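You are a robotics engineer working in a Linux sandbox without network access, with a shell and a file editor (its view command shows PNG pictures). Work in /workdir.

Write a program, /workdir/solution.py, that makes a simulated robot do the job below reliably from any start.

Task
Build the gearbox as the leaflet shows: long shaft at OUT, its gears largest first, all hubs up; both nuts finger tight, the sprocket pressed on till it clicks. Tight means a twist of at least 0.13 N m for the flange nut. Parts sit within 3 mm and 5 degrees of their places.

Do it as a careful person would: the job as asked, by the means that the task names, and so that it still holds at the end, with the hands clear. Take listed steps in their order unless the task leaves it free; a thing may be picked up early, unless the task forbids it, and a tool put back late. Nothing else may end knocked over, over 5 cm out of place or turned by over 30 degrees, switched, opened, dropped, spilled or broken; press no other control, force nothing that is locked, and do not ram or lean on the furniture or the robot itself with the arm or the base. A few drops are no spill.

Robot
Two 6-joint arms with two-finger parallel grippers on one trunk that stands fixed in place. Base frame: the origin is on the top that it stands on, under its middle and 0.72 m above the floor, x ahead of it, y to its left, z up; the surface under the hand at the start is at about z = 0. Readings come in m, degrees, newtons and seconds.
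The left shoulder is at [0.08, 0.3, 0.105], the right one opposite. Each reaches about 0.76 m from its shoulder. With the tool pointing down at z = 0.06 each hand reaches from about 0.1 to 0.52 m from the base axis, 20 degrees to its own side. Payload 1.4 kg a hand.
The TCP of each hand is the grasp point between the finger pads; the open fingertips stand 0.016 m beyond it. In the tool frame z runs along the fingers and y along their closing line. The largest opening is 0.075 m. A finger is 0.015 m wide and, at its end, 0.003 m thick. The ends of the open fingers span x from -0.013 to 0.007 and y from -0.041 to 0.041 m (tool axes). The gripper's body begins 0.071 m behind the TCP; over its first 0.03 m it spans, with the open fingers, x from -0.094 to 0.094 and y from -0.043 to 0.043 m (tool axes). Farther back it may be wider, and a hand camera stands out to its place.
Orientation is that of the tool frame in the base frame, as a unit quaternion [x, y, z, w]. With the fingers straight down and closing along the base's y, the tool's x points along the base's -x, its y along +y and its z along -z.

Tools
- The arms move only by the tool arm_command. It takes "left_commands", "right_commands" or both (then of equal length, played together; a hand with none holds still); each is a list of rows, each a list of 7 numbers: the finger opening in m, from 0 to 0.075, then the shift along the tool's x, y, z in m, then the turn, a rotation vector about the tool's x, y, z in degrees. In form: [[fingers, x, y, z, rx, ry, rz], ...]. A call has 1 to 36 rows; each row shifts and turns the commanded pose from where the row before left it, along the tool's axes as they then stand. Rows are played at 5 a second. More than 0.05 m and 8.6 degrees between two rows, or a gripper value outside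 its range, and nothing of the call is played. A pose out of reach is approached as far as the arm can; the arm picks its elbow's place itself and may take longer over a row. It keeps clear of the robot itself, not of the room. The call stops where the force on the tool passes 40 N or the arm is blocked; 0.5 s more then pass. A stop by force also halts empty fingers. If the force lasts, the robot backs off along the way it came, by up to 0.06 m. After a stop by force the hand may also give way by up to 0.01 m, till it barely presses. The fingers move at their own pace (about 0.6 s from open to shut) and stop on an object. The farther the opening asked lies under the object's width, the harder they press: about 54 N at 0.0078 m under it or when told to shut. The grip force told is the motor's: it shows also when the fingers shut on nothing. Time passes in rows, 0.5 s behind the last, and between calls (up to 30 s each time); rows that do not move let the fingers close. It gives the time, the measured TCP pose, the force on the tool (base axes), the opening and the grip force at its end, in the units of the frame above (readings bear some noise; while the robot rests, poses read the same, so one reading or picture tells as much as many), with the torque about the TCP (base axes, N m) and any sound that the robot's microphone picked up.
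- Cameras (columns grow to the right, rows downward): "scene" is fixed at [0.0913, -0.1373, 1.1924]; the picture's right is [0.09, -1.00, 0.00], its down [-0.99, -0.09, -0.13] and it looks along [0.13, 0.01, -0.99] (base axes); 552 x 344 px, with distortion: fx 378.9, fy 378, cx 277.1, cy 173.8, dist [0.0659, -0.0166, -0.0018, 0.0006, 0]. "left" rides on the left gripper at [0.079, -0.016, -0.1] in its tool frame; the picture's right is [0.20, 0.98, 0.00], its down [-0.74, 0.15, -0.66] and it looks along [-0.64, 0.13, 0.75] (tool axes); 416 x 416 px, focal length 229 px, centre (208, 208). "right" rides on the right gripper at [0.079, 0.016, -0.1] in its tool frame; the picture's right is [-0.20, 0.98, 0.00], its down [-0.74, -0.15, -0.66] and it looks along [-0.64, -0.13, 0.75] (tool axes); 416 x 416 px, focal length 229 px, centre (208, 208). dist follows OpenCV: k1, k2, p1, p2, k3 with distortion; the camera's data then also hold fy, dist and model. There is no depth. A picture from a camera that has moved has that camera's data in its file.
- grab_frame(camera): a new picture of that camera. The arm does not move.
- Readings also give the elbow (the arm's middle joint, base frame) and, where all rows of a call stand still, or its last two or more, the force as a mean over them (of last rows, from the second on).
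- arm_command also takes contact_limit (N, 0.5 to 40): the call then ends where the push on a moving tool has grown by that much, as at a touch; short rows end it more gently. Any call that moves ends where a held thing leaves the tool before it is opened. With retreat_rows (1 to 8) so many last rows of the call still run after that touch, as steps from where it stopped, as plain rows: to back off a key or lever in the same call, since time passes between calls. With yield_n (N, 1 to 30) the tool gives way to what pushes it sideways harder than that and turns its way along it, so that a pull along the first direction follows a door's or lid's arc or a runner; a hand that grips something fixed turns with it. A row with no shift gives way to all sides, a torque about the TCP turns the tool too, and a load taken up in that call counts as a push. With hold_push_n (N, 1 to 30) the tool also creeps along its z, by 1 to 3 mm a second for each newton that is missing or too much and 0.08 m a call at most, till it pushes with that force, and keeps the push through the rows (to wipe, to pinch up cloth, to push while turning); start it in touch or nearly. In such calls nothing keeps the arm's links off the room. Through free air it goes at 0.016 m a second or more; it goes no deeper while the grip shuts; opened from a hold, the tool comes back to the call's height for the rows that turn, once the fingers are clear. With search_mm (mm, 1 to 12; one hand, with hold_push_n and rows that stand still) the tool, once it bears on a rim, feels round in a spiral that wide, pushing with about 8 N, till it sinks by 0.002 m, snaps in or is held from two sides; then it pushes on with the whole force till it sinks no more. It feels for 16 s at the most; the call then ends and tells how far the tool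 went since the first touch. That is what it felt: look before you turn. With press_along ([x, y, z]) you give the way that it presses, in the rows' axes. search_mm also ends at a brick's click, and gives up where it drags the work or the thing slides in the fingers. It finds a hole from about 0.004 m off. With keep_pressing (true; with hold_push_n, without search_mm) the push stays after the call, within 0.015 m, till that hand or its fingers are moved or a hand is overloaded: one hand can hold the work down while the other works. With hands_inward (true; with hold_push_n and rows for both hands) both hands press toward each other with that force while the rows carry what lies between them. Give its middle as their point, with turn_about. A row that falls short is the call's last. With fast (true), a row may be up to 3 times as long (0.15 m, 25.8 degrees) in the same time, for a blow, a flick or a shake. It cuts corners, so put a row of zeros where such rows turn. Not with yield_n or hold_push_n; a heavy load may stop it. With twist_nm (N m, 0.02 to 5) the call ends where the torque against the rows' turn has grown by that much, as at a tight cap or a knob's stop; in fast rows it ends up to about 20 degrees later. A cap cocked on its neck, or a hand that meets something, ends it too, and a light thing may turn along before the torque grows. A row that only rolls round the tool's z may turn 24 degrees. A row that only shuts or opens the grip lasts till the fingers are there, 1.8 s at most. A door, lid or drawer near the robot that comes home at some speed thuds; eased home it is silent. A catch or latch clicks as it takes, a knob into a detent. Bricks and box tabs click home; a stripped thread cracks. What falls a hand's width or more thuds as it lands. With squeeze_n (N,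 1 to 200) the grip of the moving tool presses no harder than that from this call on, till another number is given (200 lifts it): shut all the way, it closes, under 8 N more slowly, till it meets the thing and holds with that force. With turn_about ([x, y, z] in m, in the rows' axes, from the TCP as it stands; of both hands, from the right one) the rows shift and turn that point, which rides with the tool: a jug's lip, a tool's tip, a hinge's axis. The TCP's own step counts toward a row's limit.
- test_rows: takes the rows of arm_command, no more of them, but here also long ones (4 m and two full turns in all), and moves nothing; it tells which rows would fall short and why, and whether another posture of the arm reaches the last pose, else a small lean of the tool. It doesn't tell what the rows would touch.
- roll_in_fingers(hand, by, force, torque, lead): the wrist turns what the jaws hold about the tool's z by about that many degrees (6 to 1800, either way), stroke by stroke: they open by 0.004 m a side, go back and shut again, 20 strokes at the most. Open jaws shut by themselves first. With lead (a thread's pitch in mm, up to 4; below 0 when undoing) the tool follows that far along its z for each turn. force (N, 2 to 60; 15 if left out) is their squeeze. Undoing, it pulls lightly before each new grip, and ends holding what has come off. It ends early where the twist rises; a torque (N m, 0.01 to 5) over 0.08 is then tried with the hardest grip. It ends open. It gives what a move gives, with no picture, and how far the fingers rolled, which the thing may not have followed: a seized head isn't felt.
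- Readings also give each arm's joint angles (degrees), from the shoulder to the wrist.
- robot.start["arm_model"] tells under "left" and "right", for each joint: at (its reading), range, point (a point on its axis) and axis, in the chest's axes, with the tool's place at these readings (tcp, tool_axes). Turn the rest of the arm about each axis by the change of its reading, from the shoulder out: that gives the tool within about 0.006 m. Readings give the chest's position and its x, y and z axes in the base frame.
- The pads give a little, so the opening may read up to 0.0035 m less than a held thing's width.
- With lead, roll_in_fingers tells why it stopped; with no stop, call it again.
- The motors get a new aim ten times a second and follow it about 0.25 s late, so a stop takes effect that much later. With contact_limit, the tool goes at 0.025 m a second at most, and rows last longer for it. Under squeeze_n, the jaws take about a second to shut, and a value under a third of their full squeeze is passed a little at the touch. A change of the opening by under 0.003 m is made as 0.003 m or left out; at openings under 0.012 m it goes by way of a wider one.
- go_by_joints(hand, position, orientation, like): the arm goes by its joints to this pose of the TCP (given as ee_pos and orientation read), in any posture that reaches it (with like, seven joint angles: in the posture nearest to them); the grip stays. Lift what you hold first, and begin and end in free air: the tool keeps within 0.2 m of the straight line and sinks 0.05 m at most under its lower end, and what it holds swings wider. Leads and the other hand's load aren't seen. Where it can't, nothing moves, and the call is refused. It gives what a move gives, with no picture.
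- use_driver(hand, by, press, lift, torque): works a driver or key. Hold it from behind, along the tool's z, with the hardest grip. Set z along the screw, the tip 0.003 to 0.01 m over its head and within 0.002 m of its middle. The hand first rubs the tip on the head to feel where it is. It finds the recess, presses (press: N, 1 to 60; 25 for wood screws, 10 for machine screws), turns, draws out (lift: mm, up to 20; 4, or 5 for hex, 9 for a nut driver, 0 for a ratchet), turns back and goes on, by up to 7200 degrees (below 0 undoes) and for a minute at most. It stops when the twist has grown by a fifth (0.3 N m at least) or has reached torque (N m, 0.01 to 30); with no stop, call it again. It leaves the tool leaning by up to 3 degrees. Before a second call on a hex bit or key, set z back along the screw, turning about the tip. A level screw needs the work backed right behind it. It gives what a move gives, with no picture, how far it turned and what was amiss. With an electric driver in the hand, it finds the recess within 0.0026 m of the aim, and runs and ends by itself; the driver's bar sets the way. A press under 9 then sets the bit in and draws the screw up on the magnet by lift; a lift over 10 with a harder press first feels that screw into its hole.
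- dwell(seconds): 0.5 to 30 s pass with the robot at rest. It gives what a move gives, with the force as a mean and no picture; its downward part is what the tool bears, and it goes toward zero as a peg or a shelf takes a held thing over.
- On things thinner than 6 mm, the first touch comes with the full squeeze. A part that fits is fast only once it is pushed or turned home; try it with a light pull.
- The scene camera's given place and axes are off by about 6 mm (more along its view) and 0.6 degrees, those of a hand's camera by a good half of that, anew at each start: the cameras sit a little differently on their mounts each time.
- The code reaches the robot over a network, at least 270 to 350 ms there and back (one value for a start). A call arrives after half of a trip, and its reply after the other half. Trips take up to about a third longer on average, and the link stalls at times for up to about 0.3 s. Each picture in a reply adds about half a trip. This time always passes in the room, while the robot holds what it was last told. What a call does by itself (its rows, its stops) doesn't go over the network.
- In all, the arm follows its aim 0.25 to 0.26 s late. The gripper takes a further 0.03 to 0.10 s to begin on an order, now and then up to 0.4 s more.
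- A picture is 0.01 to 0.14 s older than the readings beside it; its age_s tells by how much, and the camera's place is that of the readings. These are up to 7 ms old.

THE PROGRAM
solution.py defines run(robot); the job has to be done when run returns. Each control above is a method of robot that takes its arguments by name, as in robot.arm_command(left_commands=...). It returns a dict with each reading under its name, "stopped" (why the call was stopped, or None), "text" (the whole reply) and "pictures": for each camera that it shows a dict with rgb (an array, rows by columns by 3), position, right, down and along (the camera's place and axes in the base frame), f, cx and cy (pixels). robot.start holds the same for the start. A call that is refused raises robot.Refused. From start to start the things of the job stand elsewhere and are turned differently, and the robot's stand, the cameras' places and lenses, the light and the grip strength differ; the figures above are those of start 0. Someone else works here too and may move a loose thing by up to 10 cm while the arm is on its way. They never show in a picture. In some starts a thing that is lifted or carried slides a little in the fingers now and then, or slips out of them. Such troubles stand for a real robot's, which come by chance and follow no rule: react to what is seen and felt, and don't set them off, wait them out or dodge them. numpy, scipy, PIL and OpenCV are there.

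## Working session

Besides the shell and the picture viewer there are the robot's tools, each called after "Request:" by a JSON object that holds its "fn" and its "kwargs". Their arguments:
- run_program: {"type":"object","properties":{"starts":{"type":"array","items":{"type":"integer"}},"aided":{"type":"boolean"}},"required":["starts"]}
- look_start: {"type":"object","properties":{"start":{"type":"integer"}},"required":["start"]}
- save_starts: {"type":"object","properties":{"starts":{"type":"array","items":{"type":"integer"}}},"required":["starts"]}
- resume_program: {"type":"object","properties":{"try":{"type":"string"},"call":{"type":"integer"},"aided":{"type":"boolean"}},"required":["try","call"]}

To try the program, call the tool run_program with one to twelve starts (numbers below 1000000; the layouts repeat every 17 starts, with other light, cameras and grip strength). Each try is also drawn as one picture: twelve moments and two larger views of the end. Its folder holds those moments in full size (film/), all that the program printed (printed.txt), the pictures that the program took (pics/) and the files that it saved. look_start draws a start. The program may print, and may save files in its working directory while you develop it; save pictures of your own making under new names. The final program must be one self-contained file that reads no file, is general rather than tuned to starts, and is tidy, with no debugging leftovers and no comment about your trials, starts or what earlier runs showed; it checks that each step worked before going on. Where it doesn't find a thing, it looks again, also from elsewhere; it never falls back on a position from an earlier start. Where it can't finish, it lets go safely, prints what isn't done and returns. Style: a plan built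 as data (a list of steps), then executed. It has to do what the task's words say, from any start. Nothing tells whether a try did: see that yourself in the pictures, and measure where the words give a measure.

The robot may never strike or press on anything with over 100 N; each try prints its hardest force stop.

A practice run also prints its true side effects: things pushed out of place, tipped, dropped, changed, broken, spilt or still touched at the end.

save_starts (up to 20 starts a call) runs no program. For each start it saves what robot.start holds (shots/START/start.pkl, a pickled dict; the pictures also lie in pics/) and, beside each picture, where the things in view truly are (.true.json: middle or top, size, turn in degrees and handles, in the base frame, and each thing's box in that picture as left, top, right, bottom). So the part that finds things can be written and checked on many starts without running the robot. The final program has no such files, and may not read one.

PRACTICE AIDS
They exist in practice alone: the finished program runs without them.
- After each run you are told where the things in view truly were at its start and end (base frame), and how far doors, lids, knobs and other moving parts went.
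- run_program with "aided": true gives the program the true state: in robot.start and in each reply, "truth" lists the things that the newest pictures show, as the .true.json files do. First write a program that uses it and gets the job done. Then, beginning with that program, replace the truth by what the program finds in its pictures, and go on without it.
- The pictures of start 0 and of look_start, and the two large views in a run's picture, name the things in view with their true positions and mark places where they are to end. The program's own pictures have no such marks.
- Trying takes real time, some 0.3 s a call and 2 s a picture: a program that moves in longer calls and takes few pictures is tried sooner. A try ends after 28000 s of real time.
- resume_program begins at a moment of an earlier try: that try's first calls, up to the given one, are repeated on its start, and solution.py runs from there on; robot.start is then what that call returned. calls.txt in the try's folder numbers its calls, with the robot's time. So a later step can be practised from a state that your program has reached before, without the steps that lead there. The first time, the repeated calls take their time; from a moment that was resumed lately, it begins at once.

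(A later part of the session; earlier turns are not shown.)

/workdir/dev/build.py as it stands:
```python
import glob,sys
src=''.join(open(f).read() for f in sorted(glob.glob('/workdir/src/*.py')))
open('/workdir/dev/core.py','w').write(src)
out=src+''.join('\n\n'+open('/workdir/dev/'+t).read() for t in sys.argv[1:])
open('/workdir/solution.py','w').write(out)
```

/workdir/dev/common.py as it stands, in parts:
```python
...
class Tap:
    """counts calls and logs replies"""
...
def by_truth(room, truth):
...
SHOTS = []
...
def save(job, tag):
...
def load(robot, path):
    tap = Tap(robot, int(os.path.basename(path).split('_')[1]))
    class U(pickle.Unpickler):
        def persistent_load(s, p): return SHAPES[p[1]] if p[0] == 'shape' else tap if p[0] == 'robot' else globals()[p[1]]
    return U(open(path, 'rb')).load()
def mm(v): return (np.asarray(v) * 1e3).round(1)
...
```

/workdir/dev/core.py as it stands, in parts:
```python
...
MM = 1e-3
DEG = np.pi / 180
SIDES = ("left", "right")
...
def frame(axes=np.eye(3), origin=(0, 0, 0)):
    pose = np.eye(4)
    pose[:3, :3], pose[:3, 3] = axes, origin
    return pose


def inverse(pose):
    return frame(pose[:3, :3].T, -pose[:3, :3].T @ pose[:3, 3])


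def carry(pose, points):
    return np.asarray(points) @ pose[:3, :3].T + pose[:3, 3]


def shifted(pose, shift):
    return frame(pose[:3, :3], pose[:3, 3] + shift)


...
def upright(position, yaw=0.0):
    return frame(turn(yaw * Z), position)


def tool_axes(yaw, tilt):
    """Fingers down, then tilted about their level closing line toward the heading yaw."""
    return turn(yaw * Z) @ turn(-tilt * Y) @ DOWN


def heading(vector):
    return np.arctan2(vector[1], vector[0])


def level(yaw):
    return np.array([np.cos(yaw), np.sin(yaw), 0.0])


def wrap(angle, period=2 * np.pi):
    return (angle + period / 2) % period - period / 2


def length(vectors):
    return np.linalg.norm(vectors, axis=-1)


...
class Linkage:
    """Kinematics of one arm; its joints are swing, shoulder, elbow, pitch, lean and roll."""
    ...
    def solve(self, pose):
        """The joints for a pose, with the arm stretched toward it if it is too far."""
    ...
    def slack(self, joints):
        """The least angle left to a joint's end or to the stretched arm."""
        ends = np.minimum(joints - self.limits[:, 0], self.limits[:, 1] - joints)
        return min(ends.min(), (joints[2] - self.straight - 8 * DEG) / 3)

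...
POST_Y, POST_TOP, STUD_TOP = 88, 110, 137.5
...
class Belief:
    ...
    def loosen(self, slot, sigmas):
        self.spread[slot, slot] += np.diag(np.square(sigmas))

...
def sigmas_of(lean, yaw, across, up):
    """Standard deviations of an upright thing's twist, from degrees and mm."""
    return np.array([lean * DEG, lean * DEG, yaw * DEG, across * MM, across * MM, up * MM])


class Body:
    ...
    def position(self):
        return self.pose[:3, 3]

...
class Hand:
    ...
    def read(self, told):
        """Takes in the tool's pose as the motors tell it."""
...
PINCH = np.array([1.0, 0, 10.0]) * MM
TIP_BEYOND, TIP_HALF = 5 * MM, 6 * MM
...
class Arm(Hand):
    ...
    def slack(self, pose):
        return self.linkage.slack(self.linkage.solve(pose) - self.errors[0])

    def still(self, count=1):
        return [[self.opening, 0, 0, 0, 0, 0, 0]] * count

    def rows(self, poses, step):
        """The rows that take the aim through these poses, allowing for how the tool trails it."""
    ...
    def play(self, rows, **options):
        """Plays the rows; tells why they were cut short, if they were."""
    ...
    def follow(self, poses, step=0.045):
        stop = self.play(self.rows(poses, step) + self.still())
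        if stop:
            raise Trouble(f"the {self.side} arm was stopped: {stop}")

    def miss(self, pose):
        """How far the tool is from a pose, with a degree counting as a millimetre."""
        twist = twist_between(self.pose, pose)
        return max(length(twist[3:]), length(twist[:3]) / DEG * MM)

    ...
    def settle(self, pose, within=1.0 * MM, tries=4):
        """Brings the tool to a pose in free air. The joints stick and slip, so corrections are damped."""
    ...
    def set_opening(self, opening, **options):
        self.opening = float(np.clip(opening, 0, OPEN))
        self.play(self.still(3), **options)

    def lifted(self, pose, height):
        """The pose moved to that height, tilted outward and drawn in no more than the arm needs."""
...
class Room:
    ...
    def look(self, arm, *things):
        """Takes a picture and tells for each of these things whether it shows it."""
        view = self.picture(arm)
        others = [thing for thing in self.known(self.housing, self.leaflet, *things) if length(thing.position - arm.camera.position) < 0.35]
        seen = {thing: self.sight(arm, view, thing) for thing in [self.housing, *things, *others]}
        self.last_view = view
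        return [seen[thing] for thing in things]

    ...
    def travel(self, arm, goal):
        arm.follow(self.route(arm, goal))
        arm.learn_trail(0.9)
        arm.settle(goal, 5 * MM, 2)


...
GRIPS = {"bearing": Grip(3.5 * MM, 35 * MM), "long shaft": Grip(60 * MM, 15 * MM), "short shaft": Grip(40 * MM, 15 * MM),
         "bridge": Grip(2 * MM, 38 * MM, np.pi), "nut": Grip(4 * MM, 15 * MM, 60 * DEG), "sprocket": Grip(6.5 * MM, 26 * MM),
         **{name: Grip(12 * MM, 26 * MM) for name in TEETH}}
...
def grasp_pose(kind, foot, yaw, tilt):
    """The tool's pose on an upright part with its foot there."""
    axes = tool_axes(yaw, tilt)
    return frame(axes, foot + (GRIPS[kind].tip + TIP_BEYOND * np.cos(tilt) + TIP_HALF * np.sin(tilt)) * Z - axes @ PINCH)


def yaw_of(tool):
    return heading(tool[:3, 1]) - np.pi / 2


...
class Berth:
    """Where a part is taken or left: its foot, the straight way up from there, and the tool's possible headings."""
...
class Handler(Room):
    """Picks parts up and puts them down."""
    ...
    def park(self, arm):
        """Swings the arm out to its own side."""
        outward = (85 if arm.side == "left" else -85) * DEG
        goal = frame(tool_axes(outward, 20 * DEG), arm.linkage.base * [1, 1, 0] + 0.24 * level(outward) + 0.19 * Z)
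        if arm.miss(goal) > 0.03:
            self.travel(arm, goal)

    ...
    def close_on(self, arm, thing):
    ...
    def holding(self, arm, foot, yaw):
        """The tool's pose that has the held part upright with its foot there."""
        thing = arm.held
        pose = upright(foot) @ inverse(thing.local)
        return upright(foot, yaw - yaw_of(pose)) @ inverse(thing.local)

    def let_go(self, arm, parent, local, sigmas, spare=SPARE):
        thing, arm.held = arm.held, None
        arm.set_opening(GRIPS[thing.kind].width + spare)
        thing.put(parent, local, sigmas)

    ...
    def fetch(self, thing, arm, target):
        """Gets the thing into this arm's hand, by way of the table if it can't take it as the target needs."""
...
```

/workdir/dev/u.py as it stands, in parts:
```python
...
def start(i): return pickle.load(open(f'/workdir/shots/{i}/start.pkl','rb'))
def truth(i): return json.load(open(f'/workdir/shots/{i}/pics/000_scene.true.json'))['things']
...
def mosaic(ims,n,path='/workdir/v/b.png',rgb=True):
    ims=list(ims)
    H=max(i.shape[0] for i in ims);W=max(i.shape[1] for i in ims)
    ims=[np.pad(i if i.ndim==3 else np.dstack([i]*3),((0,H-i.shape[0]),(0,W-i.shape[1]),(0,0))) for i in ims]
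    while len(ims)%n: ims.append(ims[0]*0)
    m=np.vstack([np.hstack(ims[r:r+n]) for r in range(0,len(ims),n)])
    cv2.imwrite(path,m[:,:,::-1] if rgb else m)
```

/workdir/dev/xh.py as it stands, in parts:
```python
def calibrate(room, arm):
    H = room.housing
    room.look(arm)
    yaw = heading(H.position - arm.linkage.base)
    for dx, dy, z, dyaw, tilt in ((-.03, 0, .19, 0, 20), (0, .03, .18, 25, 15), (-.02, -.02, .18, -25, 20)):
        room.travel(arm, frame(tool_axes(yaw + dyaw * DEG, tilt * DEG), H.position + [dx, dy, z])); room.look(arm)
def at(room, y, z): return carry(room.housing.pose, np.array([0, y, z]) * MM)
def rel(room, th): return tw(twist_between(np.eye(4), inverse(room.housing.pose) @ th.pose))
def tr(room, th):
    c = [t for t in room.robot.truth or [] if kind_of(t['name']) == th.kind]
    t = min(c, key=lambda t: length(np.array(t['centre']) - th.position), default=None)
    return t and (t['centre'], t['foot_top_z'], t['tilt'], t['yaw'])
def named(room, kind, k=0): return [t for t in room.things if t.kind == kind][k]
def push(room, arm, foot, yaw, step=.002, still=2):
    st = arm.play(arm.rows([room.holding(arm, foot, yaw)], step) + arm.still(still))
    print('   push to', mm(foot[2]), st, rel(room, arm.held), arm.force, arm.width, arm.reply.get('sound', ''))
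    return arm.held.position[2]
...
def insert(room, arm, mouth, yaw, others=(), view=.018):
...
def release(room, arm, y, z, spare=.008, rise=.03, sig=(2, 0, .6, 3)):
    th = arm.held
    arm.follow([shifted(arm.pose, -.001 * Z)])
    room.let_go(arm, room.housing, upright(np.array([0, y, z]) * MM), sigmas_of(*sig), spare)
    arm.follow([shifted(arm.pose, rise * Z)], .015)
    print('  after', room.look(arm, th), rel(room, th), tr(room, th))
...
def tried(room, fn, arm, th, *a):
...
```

View /workdir/start0/pics/000_scene.png

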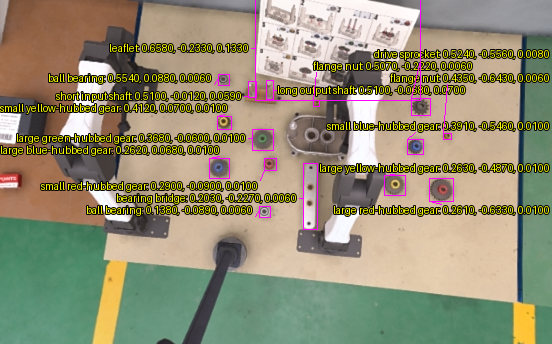

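```bash
cd /workdir; grep -E "fetched|push to|after|TROUBLE" runs/012_start8/printed.txt | cut -c1-170 | sed -n 10,48p
```

```text
  after [True] [-0.3  0.1  0.   0.  24.9 13.9] ([0.395, 0.185, 0.067], [0.014, 0.12], 0, 152.0)
long shaft fetched 0.014 0.3965742917953499 10.0 0.5759241322650467
   push to 20.2 None [  0.3  -0.1 -89.9   0.4 -24.7  22.3] [ 0.4  0.  -0.7] 0.014 
   push to 7.7 None [  0.4  -0.4 -89.8   0.5 -24.4  14.1] [ 2.3 -1.   1.7] 0.014 
  after [True] [  0.1  -0.1   0.    0.1 -25.   14.1] ([0.395, 0.135, 0.078], [0.014, 0.142], 0, -89.0)
large red gear fetched 0.025 -29.58295142070999 10.0 1.5252455893012733
   push to 134.9 None [ -0.2   0.5 -78.7  -0.6 -25.5 133.8] [ 1.8 -0.9 -0.6] 0.025 
   push to 67.7 None [ -0.1   0.4 -78.5  -1.2 -25.1  67.8] [ 2.2 -1.  -1.5] 0.025 
   push to 47.7 None [ -0.1   0.  -78.6  -1.1 -25.7  50.2] [ 1.7 -1.  -0.4] 0.025 
  after [True] [  0.2   0.1  -0.    0.4 -25.2  31.3] ([0.395, 0.135, 0.041], [0.031, 0.05], 0, -77.0)
small red gear fetched 0.0242 30.4807629591764 5.0 3.3192858094429556
   push to 113.1 None [  -0.     0.  -131.3   -0.6   24.2  114. ] [ 1.8 -0.5  0.1] 0.0242 
   push to 67.7 None [   0.1    0.  -131.4   -0.9   24.9   70.5] [ 1.2 -0.7  0. ] 0.0242 
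   push to 47.7 None [   0.3   -0.3 -131.1   -1.    24.6   52.3] [ 0.6  0.4 -0.4] 0.0242 
  after [True] [ 0.3  0.1  0.   0.1 24.9 31.9] ([0.395, 0.185, 0.041], [0.031, 0.05], 0, -125.0)
large yellow gear fetched 0.0254 -29.521750929137887 10.0 1.511344056866442
   push to 135.0 None [  0.3  -0.1 123.8   0.5 -25.9 132.4] [ 1.9 -0.7 -0.9] 0.0254 
   push to 68.7 None [  0.4  -0.1 123.9   0.1 -25.5  66.1] [ 2.4 -1.4 -1.8] 0.0254 
   push to 44.7 None [ -0.1  -0.1 123.8  -0.1 -25.8  49.4] [ 2.1 -1.9  2.9] 0.0254 
  after [True] [ -0.2  -0.7   0.   -0.1 -25.   50.8] ([0.395, 0.135, 0.06], [0.05, 0.069], 0, 126.0)
small yellow gear fetched 0.025 30.517572850014933 0.0 2.524704526109538
   push to 113.2 None [  -0.8    0.  -150.8   -0.9   24.3  115. ] [1.4 0.3 0.3] 0.025 
   push to 74.7 None [  -0.4   -0.1 -150.8   -1.2   24.6   76.5] [ 1.7 -0.3  0.4] 0.025 
   push to 54.7 None [  -0.1   -0.5 -150.8   -1.5   23.9   58. ] [-0.3  0.1 -0.3] 0.025 
  after [True] [ 1.6 -1.2  0.  -0.4 24.8 53. ] ([0.395, 0.185, 0.06], [0.05, 0.069], 0, -152.0)
large blue gear fetched 0.0254 -14.485972799694656 5.0 1.439734408053084
   push to 113.2 None [  0.3  -0.  -13.8  -0.   25.  113.8] [ 1.3 -0.7 -1.2] 0.0254 
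   push to 87.7 None [  0.5   0.1 -13.8  -0.1  24.8  86.5] [ 3.5 -1.4 -1.2] 0.0254 
   push to 63.7 None [  0.3  -0.2 -13.8  -0.   25.2  68.8] [ 3.8 -0.3  2.4] 0.0254 
  after [True] [ 0.2  0.2  0.   0.2 25.  69.7] ([0.395, 0.185, 0.079], [0.069, 0.088], 0, -14.0)
small blue gear fetched 0.025 -29.44650170395279 14.999999999999998 1.6463406559292795
   push to 134.7 None [  0.2   0.2 -23.5  -0.5 -25.6 133.8] [ 1.4 -1.3  0.2] 0.025 
   push to 93.8 None [  0.2   0.3 -23.4  -0.6 -24.9  94.3] [ 3.4 -0.4 -0.4] 0.025 
   push to 73.8 None [  0.1   0.1 -23.4  -0.8 -25.1  74. ] [ 1.5 -1.8 -0.5] 0.025 
  after [True] [  0.6   0.6   0.    0.1 -25.1  69.5] ([0.395, 0.135, 0.079], [0.069, 0.088], 0, -22.0)
large green gear fetched 0.025 -14.450899111954294 5.0 1.3826462752054038
   push to 113.2 None [   0.1    0.6 -117.1    0.3   25.6  112.7] [ 0.9 -0.3 -1.7] 0.025 
   push to 106.7 None [   0.1    0.6 -117.     0.6   25.6  106.1] [ 2.  -1.5 -2.8] 0.025 
   push to 82.7 None [   0.4    0.  -117.     0.2   25.6   88. ] [ 1.3 -2.1  1.8] 0.025 
```

```bash
cd /workdir; python -c "
import sys;sys.path.insert(0,'dev')
from u import *
import glob
fs=sorted(glob.glob('runs/012_start8/pics/*_left.png'))
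print(len(fs),[f.split('/')[-1][:3] for f in fs])
mosaic([cv2.resize(cv2.imread(f),None,fx=1.5,fy=1.5,interpolation=cv2.INTER_CUBIC) for f in [fs[-9],fs[-7],fs[-5],fs[-1]]],2,rgb=False)"
```

```text
69 ['044', '048', '052', '065', '069', '079', '083', '087', '094', '097', '100', '108', '111', '115', '118', '125', '128', '130', '141', '145', '152', '154', '158', '164', '169', '177', '180', '183', '191', '196', '200', '203', '211', '214', '218', '223', '227', '235', '238', '242', '248', '252', '257', '259', '266', '270', '273', '278', '283', '290', '293', '297', '302', '306', '314', '317', '320', '325', '330', '332', '334', '341', '343', '347', '353', '357', '361', '366', '373']
```

View /workdir/v/b.png

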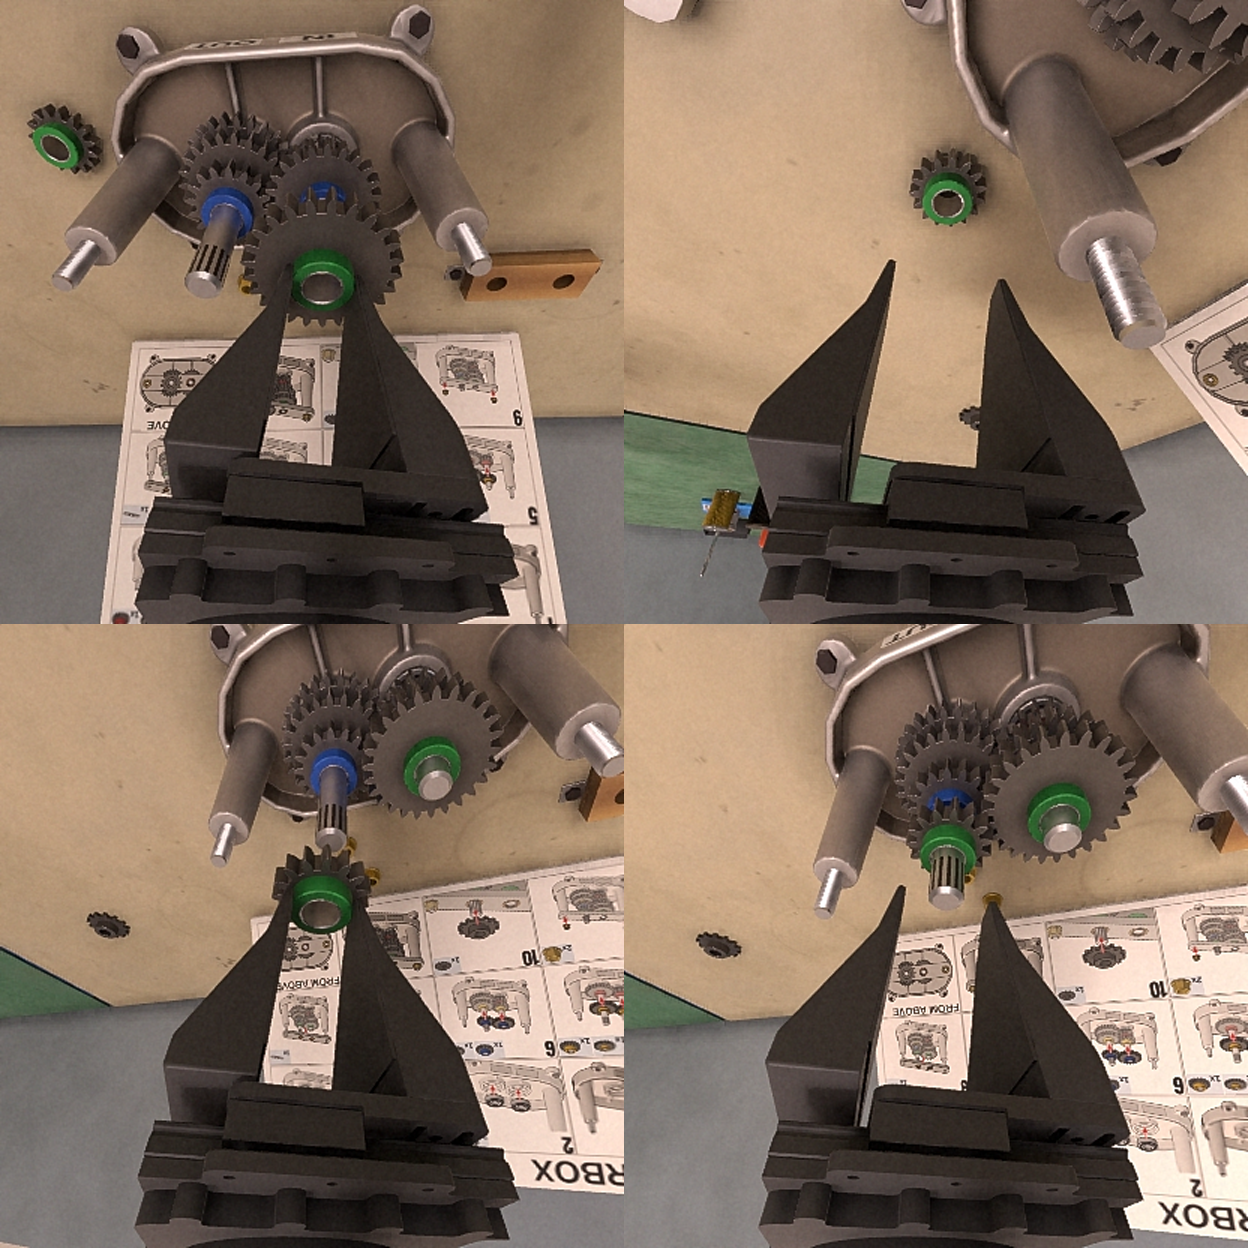

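```bash
cd /workdir; python dev/build.py; cat > dev/t7.py <<'E'
import sys;sys.path.insert(0,'/workdir/dev')
from u import *
from core import *
s=start(8)
L={k:Linkage(s,k) for k in SIDES}
print(L['left'].limits/DEG, L['left'].links, L['left'].base)
for side,h,hy in (('right',(.395,-.24),0),('left',(.395,.16),0),('left',(.345,.11),0),('left',(.393,.12),-45),('left',(.322,.12),-45),('right',(.38,-.172),45)):
  for sd in SIDES:
    l=L[sd]
    out=[]
    for yaw in (90,-90):
      for tilt in (-20,0,20,35):
        zs=[z for z in range(100,200,2) if l.slack(l.solve(grasp_pose('bridge',np.array([*h,z*MM]),(hy+yaw)*DEG,tilt*DEG)))>0]
        out.append(max(zs) if zs else 0)
    print(side,h,hy,sd,out)
E
python dev/t7.py
```

```text
[[-173.  148.]
 [ -88.  118.]
 [ -88.   85.]
 [-178.   -2.]
 [ -88.   88.]
 [-118.  118.]] [[ 0.02   -0.      0.    ]
 [-0.0001  0.      0.2641]
 [ 0.2451 -0.      0.06  ]
 [ 0.0001  0.     -0.0739]
 [ 0.      0.      0.    ]
 [-0.044   0.     -0.1663]] [0.0599 0.2999 0.1048]
right (0.395, -0.24) 0 left [0, 0, 0, 0, 0, 0, 0, 0]
right (0.395, -0.24) 0 right [126, 148, 158, 154, 170, 152, 122, 0]
left (0.395, 0.16) 0 left [192, 150, 0, 0, 0, 136, 170, 192]
left (0.395, 0.16) 0 right [0, 0, 0, 0, 0, 0, 0, 0]
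left (0.345, 0.11) 0 left [198, 156, 0, 0, 0, 142, 194, 198]
left (0.345, 0.11) 0 right [0, 0, 104, 192, 0, 0, 0, 0]
left (0.393, 0.12) -45 left [0, 130, 156, 168, 174, 142, 0, 0]
left (0.393, 0.12) -45 right [0, 0, 0, 174, 0, 0, 0, 0]
left (0.322, 0.12) -45 left [134, 154, 162, 158, 172, 158, 128, 0]
left (0.322, 0.12) -45 right [0, 0, 124, 198, 0, 0, 0, 0]
right (0.38, -0.172) 45 left [0, 0, 0, 0, 0, 0, 0, 122]
right (0.38, -0.172) 45 right [194, 154, 100, 0, 0, 144, 178, 198]
```

```bash
cd /workdir; cat > dev/t8.py <<'E'
import sys;sys.path.insert(0,'/workdir/dev')
from u import *
from core import *
s=start(8)
L={k:Linkage(s,k) for k in SIDES}
for side,h,hy in (('right',(.395,-.24),0),('left',(.395,.16),0),('left',(.345,.11),0),('left',(.393,.12),-45),('left',(.322,.12),-45),('right',(.38,-.172),45)):
  l=L[side]
  for y in (88,-88):
    p=carry(upright([*h,0],hy*DEG),np.array([0,y,138])*MM)
    o=heading(p-l.base)
    print(side,h,hy,y,'r %.3f'%length((p-l.base)[:2]),'out rel housing %d'%(o/DEG-hy))
    for tilt in (0,10,20):
        print('    ',tilt,[int(l.slack(l.solve(grasp_pose('nut',p,o+a*DEG,tilt*DEG)))/DEG) for a in range(-105,106,15)])
E
python dev/t8.py
```

```text
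right (0.395, -0.24) 0 88 r 0.366 out rel housing 23
     0 [1, 0, 0, -2, -3, -4, -5, -5, -5, -4, -3, -2, 0, 0, 1]
     10 [-2, 0, 2, 4, 6, 8, 9, 9, 9, 8, 6, 4, 2, 0, -2]
     20 [-8, -1, 4, 10, 16, 20, 20, 20, 20, 20, 16, 10, 4, -1, -8]
right (0.395, -0.24) 0 -88 r 0.336 out rel housing -4
     0 [3, 3, 2, 1, 0, 0, 0, 0, 0, 0, 0, 1, 2, 3, 3]
     10 [0, 2, 4, 7, 9, 10, 11, 12, 11, 10, 9, 7, 4, 2, 0]
     20 [-5, 0, 6, 12, 17, 21, 23, 23, 23, 21, 17, 12, 6, 0, -5]
left (0.395, 0.16) 0 88 r 0.339 out rel housing -8
     0 [3, 2, 2, 1, 0, 0, 0, -1, 0, 0, 0, 1, 2, 2, 3]
     10 [0, 2, 4, 7, 9, 10, 11, 11, 11, 10, 9, 7, 4, 2, 0]
     20 [-5, 0, 6, 12, 17, 21, 22, 23, 22, 21, 17, 12, 6, 0, -5]
left (0.395, 0.16) 0 -88 r 0.405 out rel housing -34
     0 [-2, -4, -7, -10, -14, -19, -22, -22, -22, -19, -14, -10, -7, -4, -2]
     10 [-8, -5, -3, 0, 1, 2, 3, 3, 3, 2, 1, 0, -3, -5, -8]
     20 [-15, -7, 0, 7, 12, 15, 16, 16, 16, 15, 12, 7, 0, -7, -15]
left (0.345, 0.11) 0 88 r 0.303 out rel housing -19
     0 [5, 4, 4, 3, 3, 2, 2, 2, 2, 2, 3, 3, 4, 4, 5]
     10 [1, 3, 6, 8, 10, 12, 13, 13, 13, 12, 10, 8, 6, 3, 1]
     20 [-3, 2, 7, 13, 18, 21, 24, 24, 24, 21, 18, 13, 7, 2, -3]
left (0.345, 0.11) 0 -88 r 0.398 out rel housing -44
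     0 [-1, -3, -5, -8, -11, -13, -16, -17, -16, -13, -11, -8, -5, -3, -1]
     10 [-7, -4, -1, 0, 2, 3, 4, 5, 4, 3, 2, 0, -1, -4, -7]
     20 [-13, -6, 1, 7, 13, 16, 17, 17, 17, 16, 13, 7, 1, -6, -13]
left (0.393, 0.12) -45 88 r 0.412 out rel housing 28
     0 [-4, -6, -9, -13, -21, -22, -22, -22, -22, -22, -21, -13, -9, -6, -4]
     10 [-10, -7, -4, -2, 0, 1, 2, 2, 2, 1, 0, -2, -4, -7, -10]
     20 [-17, -9, -1, 5, 11, 15, 15, 15, 15, 15, 11, 5, -1, -9, -17]
left (0.393, 0.12) -45 -88 r 0.363 out rel housing 3
     0 [2, 0, 0, -1, -2, -4, -4, -5, -4, -4, -2, -1, 0, 0, 2]
     10 [-2, 0, 2, 5, 7, 8, 9, 9, 9, 8, 7, 5, 2, 0, -2]
     20 [-8, -1, 4, 11, 16, 20, 20, 21, 20, 20, 16, 11, 4, -1, -8]
left (0.322, 0.12) -45 88 r 0.345 out rel housing 25
     0 [3, 2, 1, 0, 0, -1, -1, -1, -1, -1, 0, 0, 1, 2, 3]
     10 [0, 1, 4, 6, 8, 10, 11, 11, 11, 10, 8, 6, 4, 1, 0]
     20 [-6, 0, 6, 12, 17, 21, 22, 22, 22, 21, 17, 12, 6, 0, -6]
left (0.322, 0.12) -45 -88 r 0.314 out rel housing -5
     0 [4, 4, 3, 3, 2, 2, 1, 1, 1, 2, 2, 3, 3, 4, 4]
     10 [0, 3, 6, 8, 10, 11, 12, 13, 12, 11, 10, 8, 6, 3, 0]
     20 [-4, 1, 7, 13, 18, 21, 24, 24, 24, 21, 18, 13, 7, 1, -4]
right (0.38, -0.172) 45 88 r 0.321 out rel housing -8
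     0 [4, 4, 3, 2, 2, 1, 1, 0, 1, 1, 2, 2, 3, 4, 4]
     10 [0, 3, 5, 8, 10, 11, 12, 12, 12, 11, 10, 8, 5, 3, 0]
     20 [-4, 1, 7, 13, 17, 21, 24, 24, 24, 21, 17, 13, 7, 1, -4]
right (0.38, -0.172) 45 -88 r 0.388 out rel housing -35
     0 [0, -2, -3, -5, -7, -9, -11, -11, -11, -9, -7, -5, -3, -2, 0]
     10 [-5, -2, 0, 2, 4, 5, 6, 6, 6, 5, 4, 2, 0, -2, -5]
     20 [-11, -4, 2, 9, 14, 17, 18, 18, 18, 17, 14, 9, 2, -4, -11]
```

```bash
cd /workdir; cat > dev/x6.py <<'E'
def sounds(arm): return {k: v for k, v in arm.reply.items() if 'sound' in k or 'heard' in k}
def aligned(room, arm, foot, yaw, head):
    pose = room.holding(arm, foot, yaw) @ arm.held.local
    return yaw + wrap(head - heading(pose[:3, 0]), arm.held.shape.period)
def regrip_twist(room, arm, g, y, z):
    hy = heading(room.housing.pose[:3, 0]); yaw = hy - 25 * DEG
    arm.opening = .036
    arm.settle(grasp_pose(g.kind, g.position + .015 * Z, yaw, 10 * DEG), 1.5 * MM, 2)
    arm.settle(grasp_pose(g.kind, g.position, yaw, 10 * DEG), 1.2 * MM, 5)
    room.close_on(arm, g)
    for k in range(1, 4):
        arm.follow([room.holding(arm, at(room, y, z + 14), yaw), room.holding(arm, at(room, y, z + 14), yaw + 8 * DEG)], .004); yaw += 8 * DEG
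        if push(room, arm, at(room, y, z - 3), yaw, .004) < (z + 4) * MM: break
    release(room, arm, y, z)
def do_bridge(room, arm, b):
    hy = lambda: heading(room.housing.pose[:3, 0])
    leave = room.fetch(b, arm, Berth(at(room, 0, 110), .042, hy() + np.array([-90, 90]) * DEG, .008))
    print(b.kind, 'fetched', arm.width, leave.yaw / DEG, leave.tilt / DEG, leave.cost)
    def hold(z):
        foot = at(room, 0, z); return room.holding(arm, foot, aligned(room, arm, foot, leave.yaw, hy()))
    room.travel(arm, arm.lifted(hold(150), hold(160)[2, 3]))
    print('  look', room.look(arm, b), rel(room, b), tr(room, b))
    for z in (149, 147):
        for k in range(3):
            arm.settle(hold(z), .6 * MM, 3)
            print('  look', room.look(arm, b), rel(room, b), tr(room, b))
            if arm.miss(hold(z)) < .7 * MM: break
    save(room, 'bridge-hover')
    for z in (138, 130, 122, 114, 105):
        st = arm.play(arm.rows([hold(z)], .002) + arm.still(2))
        print('   push', z, st, rel(room, b), arm.force, sounds(arm), room.look(arm, b), rel(room, b), tr(room, b))
    release(room, arm, 0, 110, sig=(1, 1, 1, 3), rise=.035)
def run(robot):
    room = load(robot, '/workdir/runs/012_start8/state_327_small-green-gear.pkl')
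    try:
        arm = room.arms[0]
        regrip_twist(room, arm, named(room, 'small green gear'), -25, 88)
        save(room, 'green')
        tried(room, do_bridge, arm, named(room, 'bridge'))
    finally:
        pickle.dump(SHOTS, open('shots.pkl', 'wb'))
E
python dev/build.py common.py xh.py x6.py
```

```text
(no output)
```

Request:
{"fn": "resume_program", "kwargs": {"try": "012_start8", "call": 327, "aided": true}}

```text
start 8: the program crashed; ended at 536 s after 3 calls; force stops 4, the hardest at 44 N; side effects: none; picture: runs/013_start8/film.png
truly, at the start (base frame, m): ball bearing middle [0.516, 0.235, 0.006], turned -165.0 degrees; short input shaft middle [0.51, 0.388, 0.059], turned -90.0 degrees; ball bearing middle [0.404, 0.345, 0.006], turned -112.0 degrees; long output shaft middle [0.51, 0.332, 0.07], turned -90.0 degrees; small red-hubbed gear middle [0.225, 0.36, 0.01], turned -116.0 degrees; large red-hubbed gear middle [0.284, -0.083, 0.01], turned -109.0 degrees; small yellow-hubbed gear middle [0.351, 0.458, 0.01], turned -151.0 degrees; large yellow-hubbed gear middle [0.118, 0.013, 0.01], turned 79.0 degrees; large blue-hubbed gear middle [0.232, 0.447, 0.01], turned 46.0 degrees; small blue-hubbed gear middle [0.39, -0.068, 0.01], turned -39.0 degrees; large green-hubbed gear middle [0.306, 0.308, 0.01], turned -87.0 degrees; small green-hubbed gear middle [0.379, 0.014, 0.01], turned 134.0 degrees; bearing bridge middle [0.25, 0.132, 0.006], turned 82.0 degrees; flange nut middle [0.512, 0.111, 0.006], turned -123.0 degrees; flange nut middle [0.559, 0.127, 0.006], turned 4.0 degrees; drive sprocket middle [0.555, -0.238, 0.008], turned 158.0 degrees
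truly, at the end (base frame, m): ball bearing middle [0.395, 0.185, 0.025], turned -98.0 degrees; short input shaft middle [0.51, 0.389, 0.059], turned -90.0 degrees; ball bearing middle [0.395, 0.135, 0.022], turned 173.0 degrees; long output shaft middle [0.51, 0.332, 0.07], turned -90.0 degrees; small red-hubbed gear middle [0.225, 0.36, 0.01], turned -116.0 degrees; large red-hubbed gear middle [0.284, -0.083, 0.01], turned -109.0 degrees; small yellow-hubbed gear middle [0.351, 0.458, 0.01], turned -151.0 degrees; large yellow-hubbed gear middle [0.118, 0.013, 0.01], turned 79.0 degrees; large blue-hubbed gear middle [0.232, 0.447, 0.01], turned 46.0 degrees; large green-hubbed gear middle [0.306, 0.308, 0.01], turned -87.0 degrees; bearing bridge middle [0.25, 0.132, 0.006], turned 82.0 degrees; flange nut middle [0.512, 0.111, 0.006], turned -123.0 degrees; flange nut middle [0.559, 0.127, 0.006], turned 4.0 degrees; leaflet middle [0.688, 0.175, 0.133], turned -90.0 degrees; clogged filter element middle [0.365, -0.805, 0.038], turned -90.0 degrees; clean filter element middle [0.28, -0.905, 0.038], turned -90.0 degrees
Traceback (most recent call last):
  File "solution.py", line 1364, in run
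    regrip_twist(room, arm, named(room, 'small green gear'), -25, 88)
    ~~~~~~~~~~~~^^^^^^^^^^^^^^^^^^^^^^^^^^^^^^^^^^^^^^^^^^^^^^^^^^^^^
  File "solution.py", line 1336, in regrip_twist
    arm.settle(grasp_pose(g.kind, g.position, yaw, 10 * DEG), 1.2 * MM, 5)
    ~~~~~~~~~~^^^^^^^^^^^^^^^^^^^^^^^^^^^^^^^^^^^^^^^^^^^^^^^^^^^^^^^^^^^^
  File "solution.py", line 816, in settle
    self.follow([twisted(pose, -gap * MM / length(gap[3:]) * 2), pose] if length(gap[3:]) > 6 * MM else [pose], 0.015)
    ~~~~~~~~~~~^^^^^^^^^^^^^^^^^^^^^^^^^^^^^^^^^^^^^^^^^^^^^^^^^^^^^^^^^^^^^^^^^^^^^^^^^^^^^^^^^^^^^^^^^^^^^^^^^^^^^^^
  File "solution.py", line 800, in follow
    raise Trouble(f"the {self.side} arm was stopped: {stop}")
<run_path>.Trouble: the left arm was stopped: left hand out of reach, approached as far as the arm can
```

```bash
cd /workdir; ls runs/013_start8; paste <(cut -c1-40 runs/012_start8/calls.txt) <(cut -c1-60 runs/013_start8/calls.txt) | sed -n '1,3p;28,80p' | awk '{print $1,$2,$4,"|",$5,$6,$8,$9,$10,$11}'
```

```text
calls.txt
film
film.png
pics
printed.txt
replies.txt
shots.pkl
solution.py
1 0.3 grab_frame | 1 0.3 grab_frame   
2 3.8 arm_command | 2 3.8 arm_command   
3 4.2 grab_frame | 3 4.2 grab_frame   
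28 57.1 arm_command | 28 57.1 arm_command   
29 58.8 arm_command | 29 58.8 arm_command   
30 60.1 arm_command | 30 60.1 arm_command   
31 61.8 arm_command | 31 61.8 arm_command   
32 63.5 arm_command | 32 63.5 arm_command   
33 63.9 grab_frame | 33 63.9 grab_frame   
34 69.2 arm_command | 34 69.2 arm_command   
35 70.5 arm_command | 35 70.5 arm_command   
36 70.9 grab_frame | 36 70.9 grab_frame   
37 73.7 arm_command | 37 73.7 arm_command   
38 75.0 arm_command | 38 75.0 arm_command   
39 75.3 grab_frame | 39 75.3 grab_frame   
40 77.3 arm_command | 40 77.3 arm_command   
41 79.0 arm_command | 41 79.0 arm_command   
42 81.6 arm_command | 42 82.4 arm_command   
43 83.5 arm_command | 43 84.2 arm_command   
44 89.5 arm_command | 44 89.7 arm_command   
45 91.2 arm_command | 45 91.8 arm_command   
46 91.6 grab_frame | 46 92.3 grab_frame   
47 98.2 arm_command | 47 98.9 arm_command   
48 99.5 arm_command | 48 100.2 arm_command   
49 99.9 grab_frame | 49 100.6 grab_frame   
50 102.8 arm_command | 50 103.4 arm_command   
51 104.1 arm_command | 51 104.8 arm_command   
52 104.5 grab_frame | 52 105.2 grab_frame   
53 106.7 arm_command | 53 107.4 arm_command   
54 108.0 arm_command | 54 108.7 arm_command   
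55 109.2 arm_command | 55 109.9 arm_command   
56 110.5 arm_command | 56 111.2 arm_command   
57 111.7 arm_command | 57 112.4 arm_command   
58 113.4 arm_command | 58 114.2 arm_command   
59 116.7 arm_command | 59 117.5 arm_command   
60 117.1 grab_frame | 60 118.0 grab_frame   
61 119.1 arm_command | 61 120.0 arm_command   
62 120.4 arm_command | 62 121.2 arm_command   
63 121.7 arm_command | 63 122.5 arm_command   
64 122.0 grab_frame | 64 122.9 grab_frame   
65 123.8 arm_command | 65 124.6 arm_command   
66 125.1 arm_command | 66 126.0 arm_command   
67 125.6 grab_frame | 67 126.5 grab_frame   
68 128.7 arm_command | 68 129.5 arm_command   
69 130.3 arm_command | 69 131.2 arm_command   
70 131.7 arm_command | 70 132.6 arm_command   
71 133.4 arm_command | 71 134.4 arm_command   
72 135.1 arm_command | 72 136.2 arm_command   
73 135.5 grab_frame | 73 136.5 grab_frame   
74 144.2 arm_command | 74 145.3 arm_command   
75 144.6 grab_frame | 75 145.7 grab_frame   
76 147.0 arm_command | 76 148.1 arm_command   
77 148.3 arm_command | 77 149.4 arm_command   
78 148.7 grab_frame | 78 149.8 grab_frame   
79 151.2 arm_command | 79 152.3 arm_command   
80 152.5 arm_command | 80 153.6 arm_command   
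```

View /workdir/runs/013_start8/film.png

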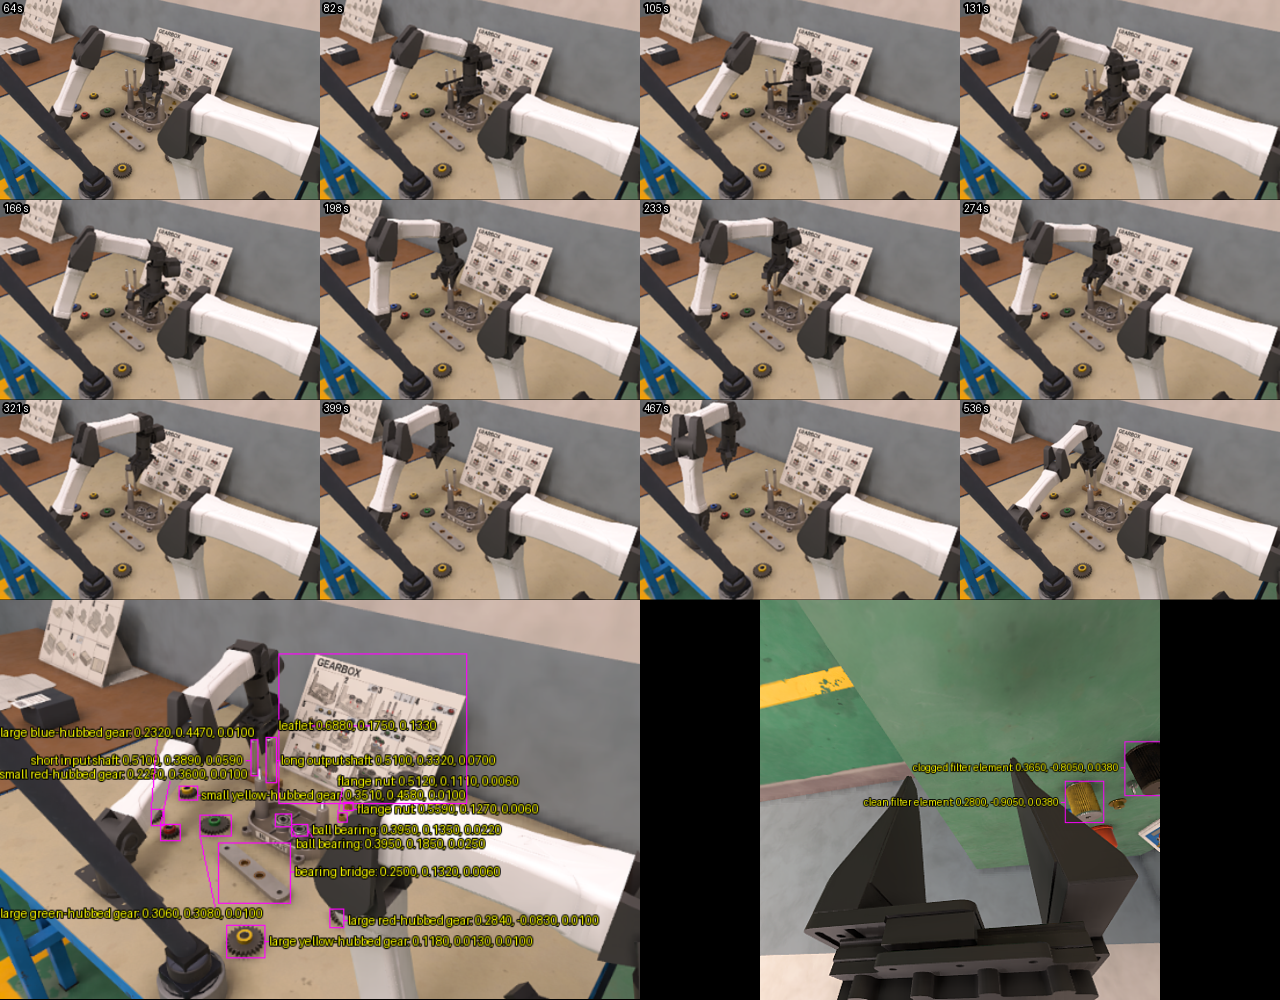

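```bash
cd /workdir; sed -n 1,14p dev/x4.py
python - <<'E'
import re
s=open('/workdir/dev/x6.py').read()
s=s[:s.index('def run(robot)')]
s+='''
def stroke(room, arm, foot, yaw0, yaw1, z0, z1, tilt, **opt):
    n = int(abs(yaw1 - yaw0) / (8 * DEG)) + 1
    poses = [grasp_pose('nut', foot + (z0 + (z1 - z0) * k / n) * Z, yaw0 + (yaw1 - yaw0) * k / n, tilt) for k in range(1, n + 1)]
    return arm.play(arm.rows(poses, .04) + arm.still(1), **opt)
def nut_z(arm, tilt): return carry(arm.pose, PINCH)[2] - (GRIPS['nut'].tip + TIP_BEYOND * np.cos(tilt) + TIP_HALF * np.sin(tilt))
def do_nut(room, arm, n, y):
    global TILTS
    out = heading(at(room, y, 0) - arm.linkage.base)
    keep, TILTS = TILTS, np.array([15, 20, 25]) * DEG
    leave = room.fetch(n, arm, Berth(at(room, y, 126), .02, np.array([out]), .008))
    TILTS = keep
    print(n.kind, 'fetched', arm.width, leave.yaw / DEG, leave.tilt / DEG, leave.cost)
    tilt = leave.tilt; y0, y1 = out + 60 * DEG, out - 60 * DEG
    mouth = lambda: at(room, y, STUD_TOP)
    room.travel(arm, room.holding(arm, mouth() + .018 * Z, out))
    print('  look', room.look(arm, n), rel(room, n), tr(room, n))
    arm.follow([room.holding(arm, mouth() + .01 * Z, out + a * DEG) for a in (20, 40, 55)])
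    for k in range(3):
        arm.settle(room.holding(arm, mouth() + .005 * Z, y0), .7 * MM, 3)
        s = room.look(arm, n); err = n.position - mouth()
        print('  look', s, mm(err), tr(room, n))
        if length(err[:2]) < .7 * MM: break
    save(room, 'nut-hover')
    push(room, arm, mouth() - .007 * Z, y0)
    print('  look', room.look(arm, n), rel(room, n), tr(room, n))
    foot = at(room, y, 0)
    z = nut_z(arm, tilt)
    st = arm.play(arm.rows([room.holding(arm, mouth() - .007 * Z, a) for a in np.linspace(y0, y1, 16)[1:]], .04) + arm.still(1))
    print('  first', st, rel(room, n), arm.force, arm.reply[arm.side + '_torque'], room.look(arm, n), rel(room, n), tr(room, n))
    z = n.position[2]
    room.let_go(arm, room.housing, inverse(room.housing.pose) @ upright(foot + z * Z, heading(n.pose[:3, 0])), sigmas_of(1, 3, .5, 1), .009)
    for k in range(36):
        stroke(room, arm, foot, y1, y0, z, z, tilt)
        arm.set_opening(0); w = arm.width; za = nut_z(arm, tilt)
        st = stroke(room, arm, foot, y0, y1, z, z - .001, tilt, twist_nm=.25)
        zb, yb, tq = nut_z(arm, tilt), (yaw_of(arm.pose) - out) / DEG, arm.reply[arm.side + '_torque']
        arm.set_opening(.024)
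        if k < 4 or k % 3 == 0 or st:
            room.belief.loosen(n.slot, sigmas_of(0, 5, 0, 1.5)); s = room.look(arm, n); t = tr(room, n)
            z = t[1][0] if t else z
        print('  stroke', k, w, mm([za, zb]), round(yb), tq, st, sounds(arm), s, rel(room, n), t)
        if st: break
    arm.follow([shifted(arm.pose, .03 * Z)], .015)
def do_sprocket(room, arm, sp, shaft):
    out = heading(at(room, -25, 0) - arm.linkage.base); top = lambda: carry(shaft.pose, shaft.shape.tall * Z + .0015 * Z)
    leave = room.fetch(sp, arm, Berth(at(room, -25, 126), .025, out + np.arange(-30, 31, 15) * DEG, .008))
    print(sp.kind, 'fetched', arm.width, leave.yaw / DEG, leave.tilt / DEG, leave.cost)
    room.travel(arm, room.holding(arm, top() + .02 * Z, leave.yaw))
    print('  look', room.look(arm, sp, shaft), rel(room, sp), tr(room, sp))
    for k in range(3):
        arm.settle(room.holding(arm, top() + .005 * Z, leave.yaw), .7 * MM, 3)
        s = room.look(arm, sp); err = sp.position - top()
        print('  look', s, mm(err), tr(room, sp))
        if length(err[:2]) < .7 * MM: break
    save(room, 'sprocket-hover')
    for z in (136, 130, 124, 118, 112, 106, 100, 94, 88):
        push(room, arm, at(room, -25, z), leave.yaw)
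        print('     ', sounds(arm), room.look(arm, sp), rel(room, sp), tr(room, sp))
        if sounds(arm) or arm.reply['stopped']: print(arm.reply['text']); break
    arm.follow([arm.pose])
    release(room, arm, -25, 125)
def run(robot):
    room = Handler(Tap(robot)); by_truth(room, robot.start['truth'])
    try:
        arm = room.arms[0 if room.housing.position[1] > 0 else 1]
        calibrate(room, arm); save(room, 'cal')
        tried(room, do_bearing, arm, named(room, 'bearing', 0), -25)
        tried(room, do_bearing, arm, named(room, 'bearing', 1), 25)
        L, S = named(room, 'long shaft'), named(room, 'short shaft')
        tried(room, do_shaft, arm, S, 25)
        tried(room, do_shaft, arm, L, -25)
        tried(room, do_bridge, arm, named(room, 'bridge'))
        tried(room, do_nut, arm, named(room, 'nut', 0), 88)
        tried(room, do_sprocket, arm, named(room, 'sprocket'), L)
    finally:
        pickle.dump(SHOTS, open('shots.pkl', 'wb'))
'''
open('/workdir/dev/x7.py','w').write(s)
E
python - <<'E'
import sys;sys.path.insert(0,'/workdir/dev')
from u import *
for i in range(17):
    T=truth(i); names=[t['name'] for t in T]
    print(i,len(T),[(t['name'][:9],np.round(t['centre'][:2],2).tolist()) for t in T if t['name'] in('ball bearing','flange nut','drive sprocket','bearing bridge')])
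E
```

```text
def run(robot):
    robot = Tap(robot)
    room = Handler(robot); by_truth(room, robot.truth)
    arm = room.arms[0]; K = arm.linkage; LOG = []
    aim = [arm.told.copy()]
    def go(ps, still=0, step=.03):
        rows = []
        for g in ps:
            t = twist_between(aim[0], g)
            for f in between(aim[0], g, int(max(length(t[3:]) / step, length(t[:3]) / (8 * DEG))) + 1):
                c = inverse(aim[0]) @ f; rows.append([.03, *c[:3, 3].tolist(), *(turn_vector(c[:3, :3]) / DEG).tolist()]); aim[0] = f
        arm.play(rows + [[.03, 0, 0, 0, 0, 0, 0]] * still)
    rng = np.random.default_rng(1)
    def F(q): return K.forward(q)[0]
0 16 [('ball bear', [0.14, -0.09]), ('ball bear', [0.55, 0.09]), ('bearing b', [0.2, -0.23]), ('flange nu', [0.44, -0.64]), ('flange nu', [0.51, -0.22]), ('drive spr', [0.52, -0.56])]
1 16 [('ball bear', [0.49, 0.19]), ('ball bear', [0.52, -0.18]), ('bearing b', [0.28, -0.31]), ('flange nu', [0.48, -0.26]), ('flange nu', [0.41, -0.38]), ('drive spr', [0.49, -0.38])]
2 16 [('ball bear', [0.65, 0.41]), ('ball bear', [0.39, 0.5]), ('bearing b', [0.18, 0.15]), ('flange nu', [0.49, -0.13]), ('flange nu', [0.54, 0.27]), ('drive spr', [0.38, -0.15])]
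3 16 [('ball bear', [0.19, 0.47]), ('ball bear', [0.47, 0.41]), ('bearing b', [0.13, 0.1]), ('flange nu', [0.18, -0.21]), ('flange nu', [0.25, 0.11])]
4 16 [('ball bear', [0.5, 0.5]), ('ball bear', [0.14, 0.43]), ('bearing b', [0.19, 0.15]), ('flange nu', [0.52, 0.01]), ('flange nu', [0.43, -0.05]), ('drive spr', [0.48, -0.22])]
5 16 [('ball bear', [0.62, 0.42]), ('ball bear', [0.59, 0.55]), ('bearing b', [0.34, 0.02]), ('flange nu', [0.2, 0.15]), ('flange nu', [0.43, -0.07]), ('drive spr', [0.46, -0.24])]
6 16 [('ball bear', [0.68, 0.4]), ('ball bear', [0.6, 0.61]), ('bearing b', [0.24, 0.12]), ('flange nu', [0.5, 0.18]), ('flange nu', [0.34, -0.12]), ('drive spr', [0.49, 0.06])]
7 16 [('ball bear', [0.48, 0.18]), ('ball bear', [0.55, 0.08]), ('bearing b', [0.16, -0.17]), ('flange nu', [0.16, -0.28]), ('flange nu', [0.29, -0.27]), ('drive spr', [0.5, -0.56])]
8 16 [('ball bear', [0.52, 0.24]), ('ball bear', [0.4, 0.34]), ('bearing b', [0.25, 0.13]), ('flange nu', [0.51, 0.11]), ('flange nu', [0.56, 0.13]), ('drive spr', [0.56, -0.24])]
9 16 [('ball bear', [0.82, 0.24]), ('ball bear', [0.69, 0.34]), ('bearing b', [0.28, 0.3]), ('flange nu', [0.16, -0.02]), ('flange nu', [0.24, -0.07]), ('drive spr', [0.19, -0.23])]
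10 16 [('ball bear', [0.48, 0.51]), ('ball bear', [0.61, 0.55]), ('bearing b', [0.2, 0.18]), ('flange nu', [0.54, 0.01]), ('flange nu', [0.22, 0.02]), ('drive spr', [0.48, -0.28])]
11 16 [('ball bear', [0.23, 0.41]), ('ball bear', [0.46, 0.2]), ('bearing b', [0.41, -0.08]), ('flange nu', [0.46, 0.11]), ('flange nu', [0.4, -0.31]), ('drive spr', [0.59, -0.15])]
12 16 [('ball bear', [0.46, 0.19]), ('ball bear', [0.37, 0.43]), ('bearing b', [0.12, 0.15]), ('flange nu', [0.25, 0.16]), ('flange nu', [0.25, 0.0]), ('drive spr', [0.46, -0.22])]
13 16 [('ball bear', [0.34, 0.16]), ('ball bear', [0.11, 0.14]), ('bearing b', [0.32, -0.28]), ('flange nu', [0.62, -0.19]), ('drive spr', [0.54, -0.21])]
14 16 [('ball bear', [0.5, 0.46]), ('ball bear', [0.65, 0.39]), ('bearing b', [0.23, 0.35]), ('flange nu', [0.12, 0.04]), ('flange nu', [0.21, 0.14]), ('drive spr', [0.33, -0.05])]
15 16 [('ball bear', [0.49, 0.2]), ('ball bear', [0.34, 0.56]), ('bearing b', [0.16, 0.12]), ('flange nu', [0.42, -0.23]), ('flange nu', [0.46, 0.08]), ('drive spr', [0.39, -0.3])]
16 16 [('ball bear', [0.41, 0.23]), ('ball bear', [0.58, 0.01]), ('bearing b', [0.19, -0.16]), ('flange nu', [0.45, -0.4]), ('flange nu', [0.3, -0.51]), ('drive spr', [0.53, -0.25])]
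```

```bash
cd /workdir; python - <<'E'
s=open('dev/x7.py').read()
s=s.replace("        calibrate(room, arm); save(room, 'cal')\n","""        other = next(a for a in room.arms if a is not arm)
        H = room.housing; yaw = heading(H.position - other.linkage.base); room.park(arm)
        for d, dyaw in ((.2, 0), (.17, 20), (.2, -20)):
            room.travel(other, frame(tool_axes(yaw + dyaw * DEG, 25 * DEG), H.position - d * level(yaw) + .19 * Z)); print('far', room.look(other, H))
        room.park(other)
        yaw = heading(H.position - arm.linkage.base)
        room.travel(arm, frame(tool_axes(yaw, 20 * DEG), H.position - .06 * level(yaw) + .2 * Z))
        calibrate(room, arm); save(room, 'cal')
""")
open('dev/x7.py','w').write(s)
E
python dev/build.py common.py xh.py x7.py
```

```text
(no output)
```

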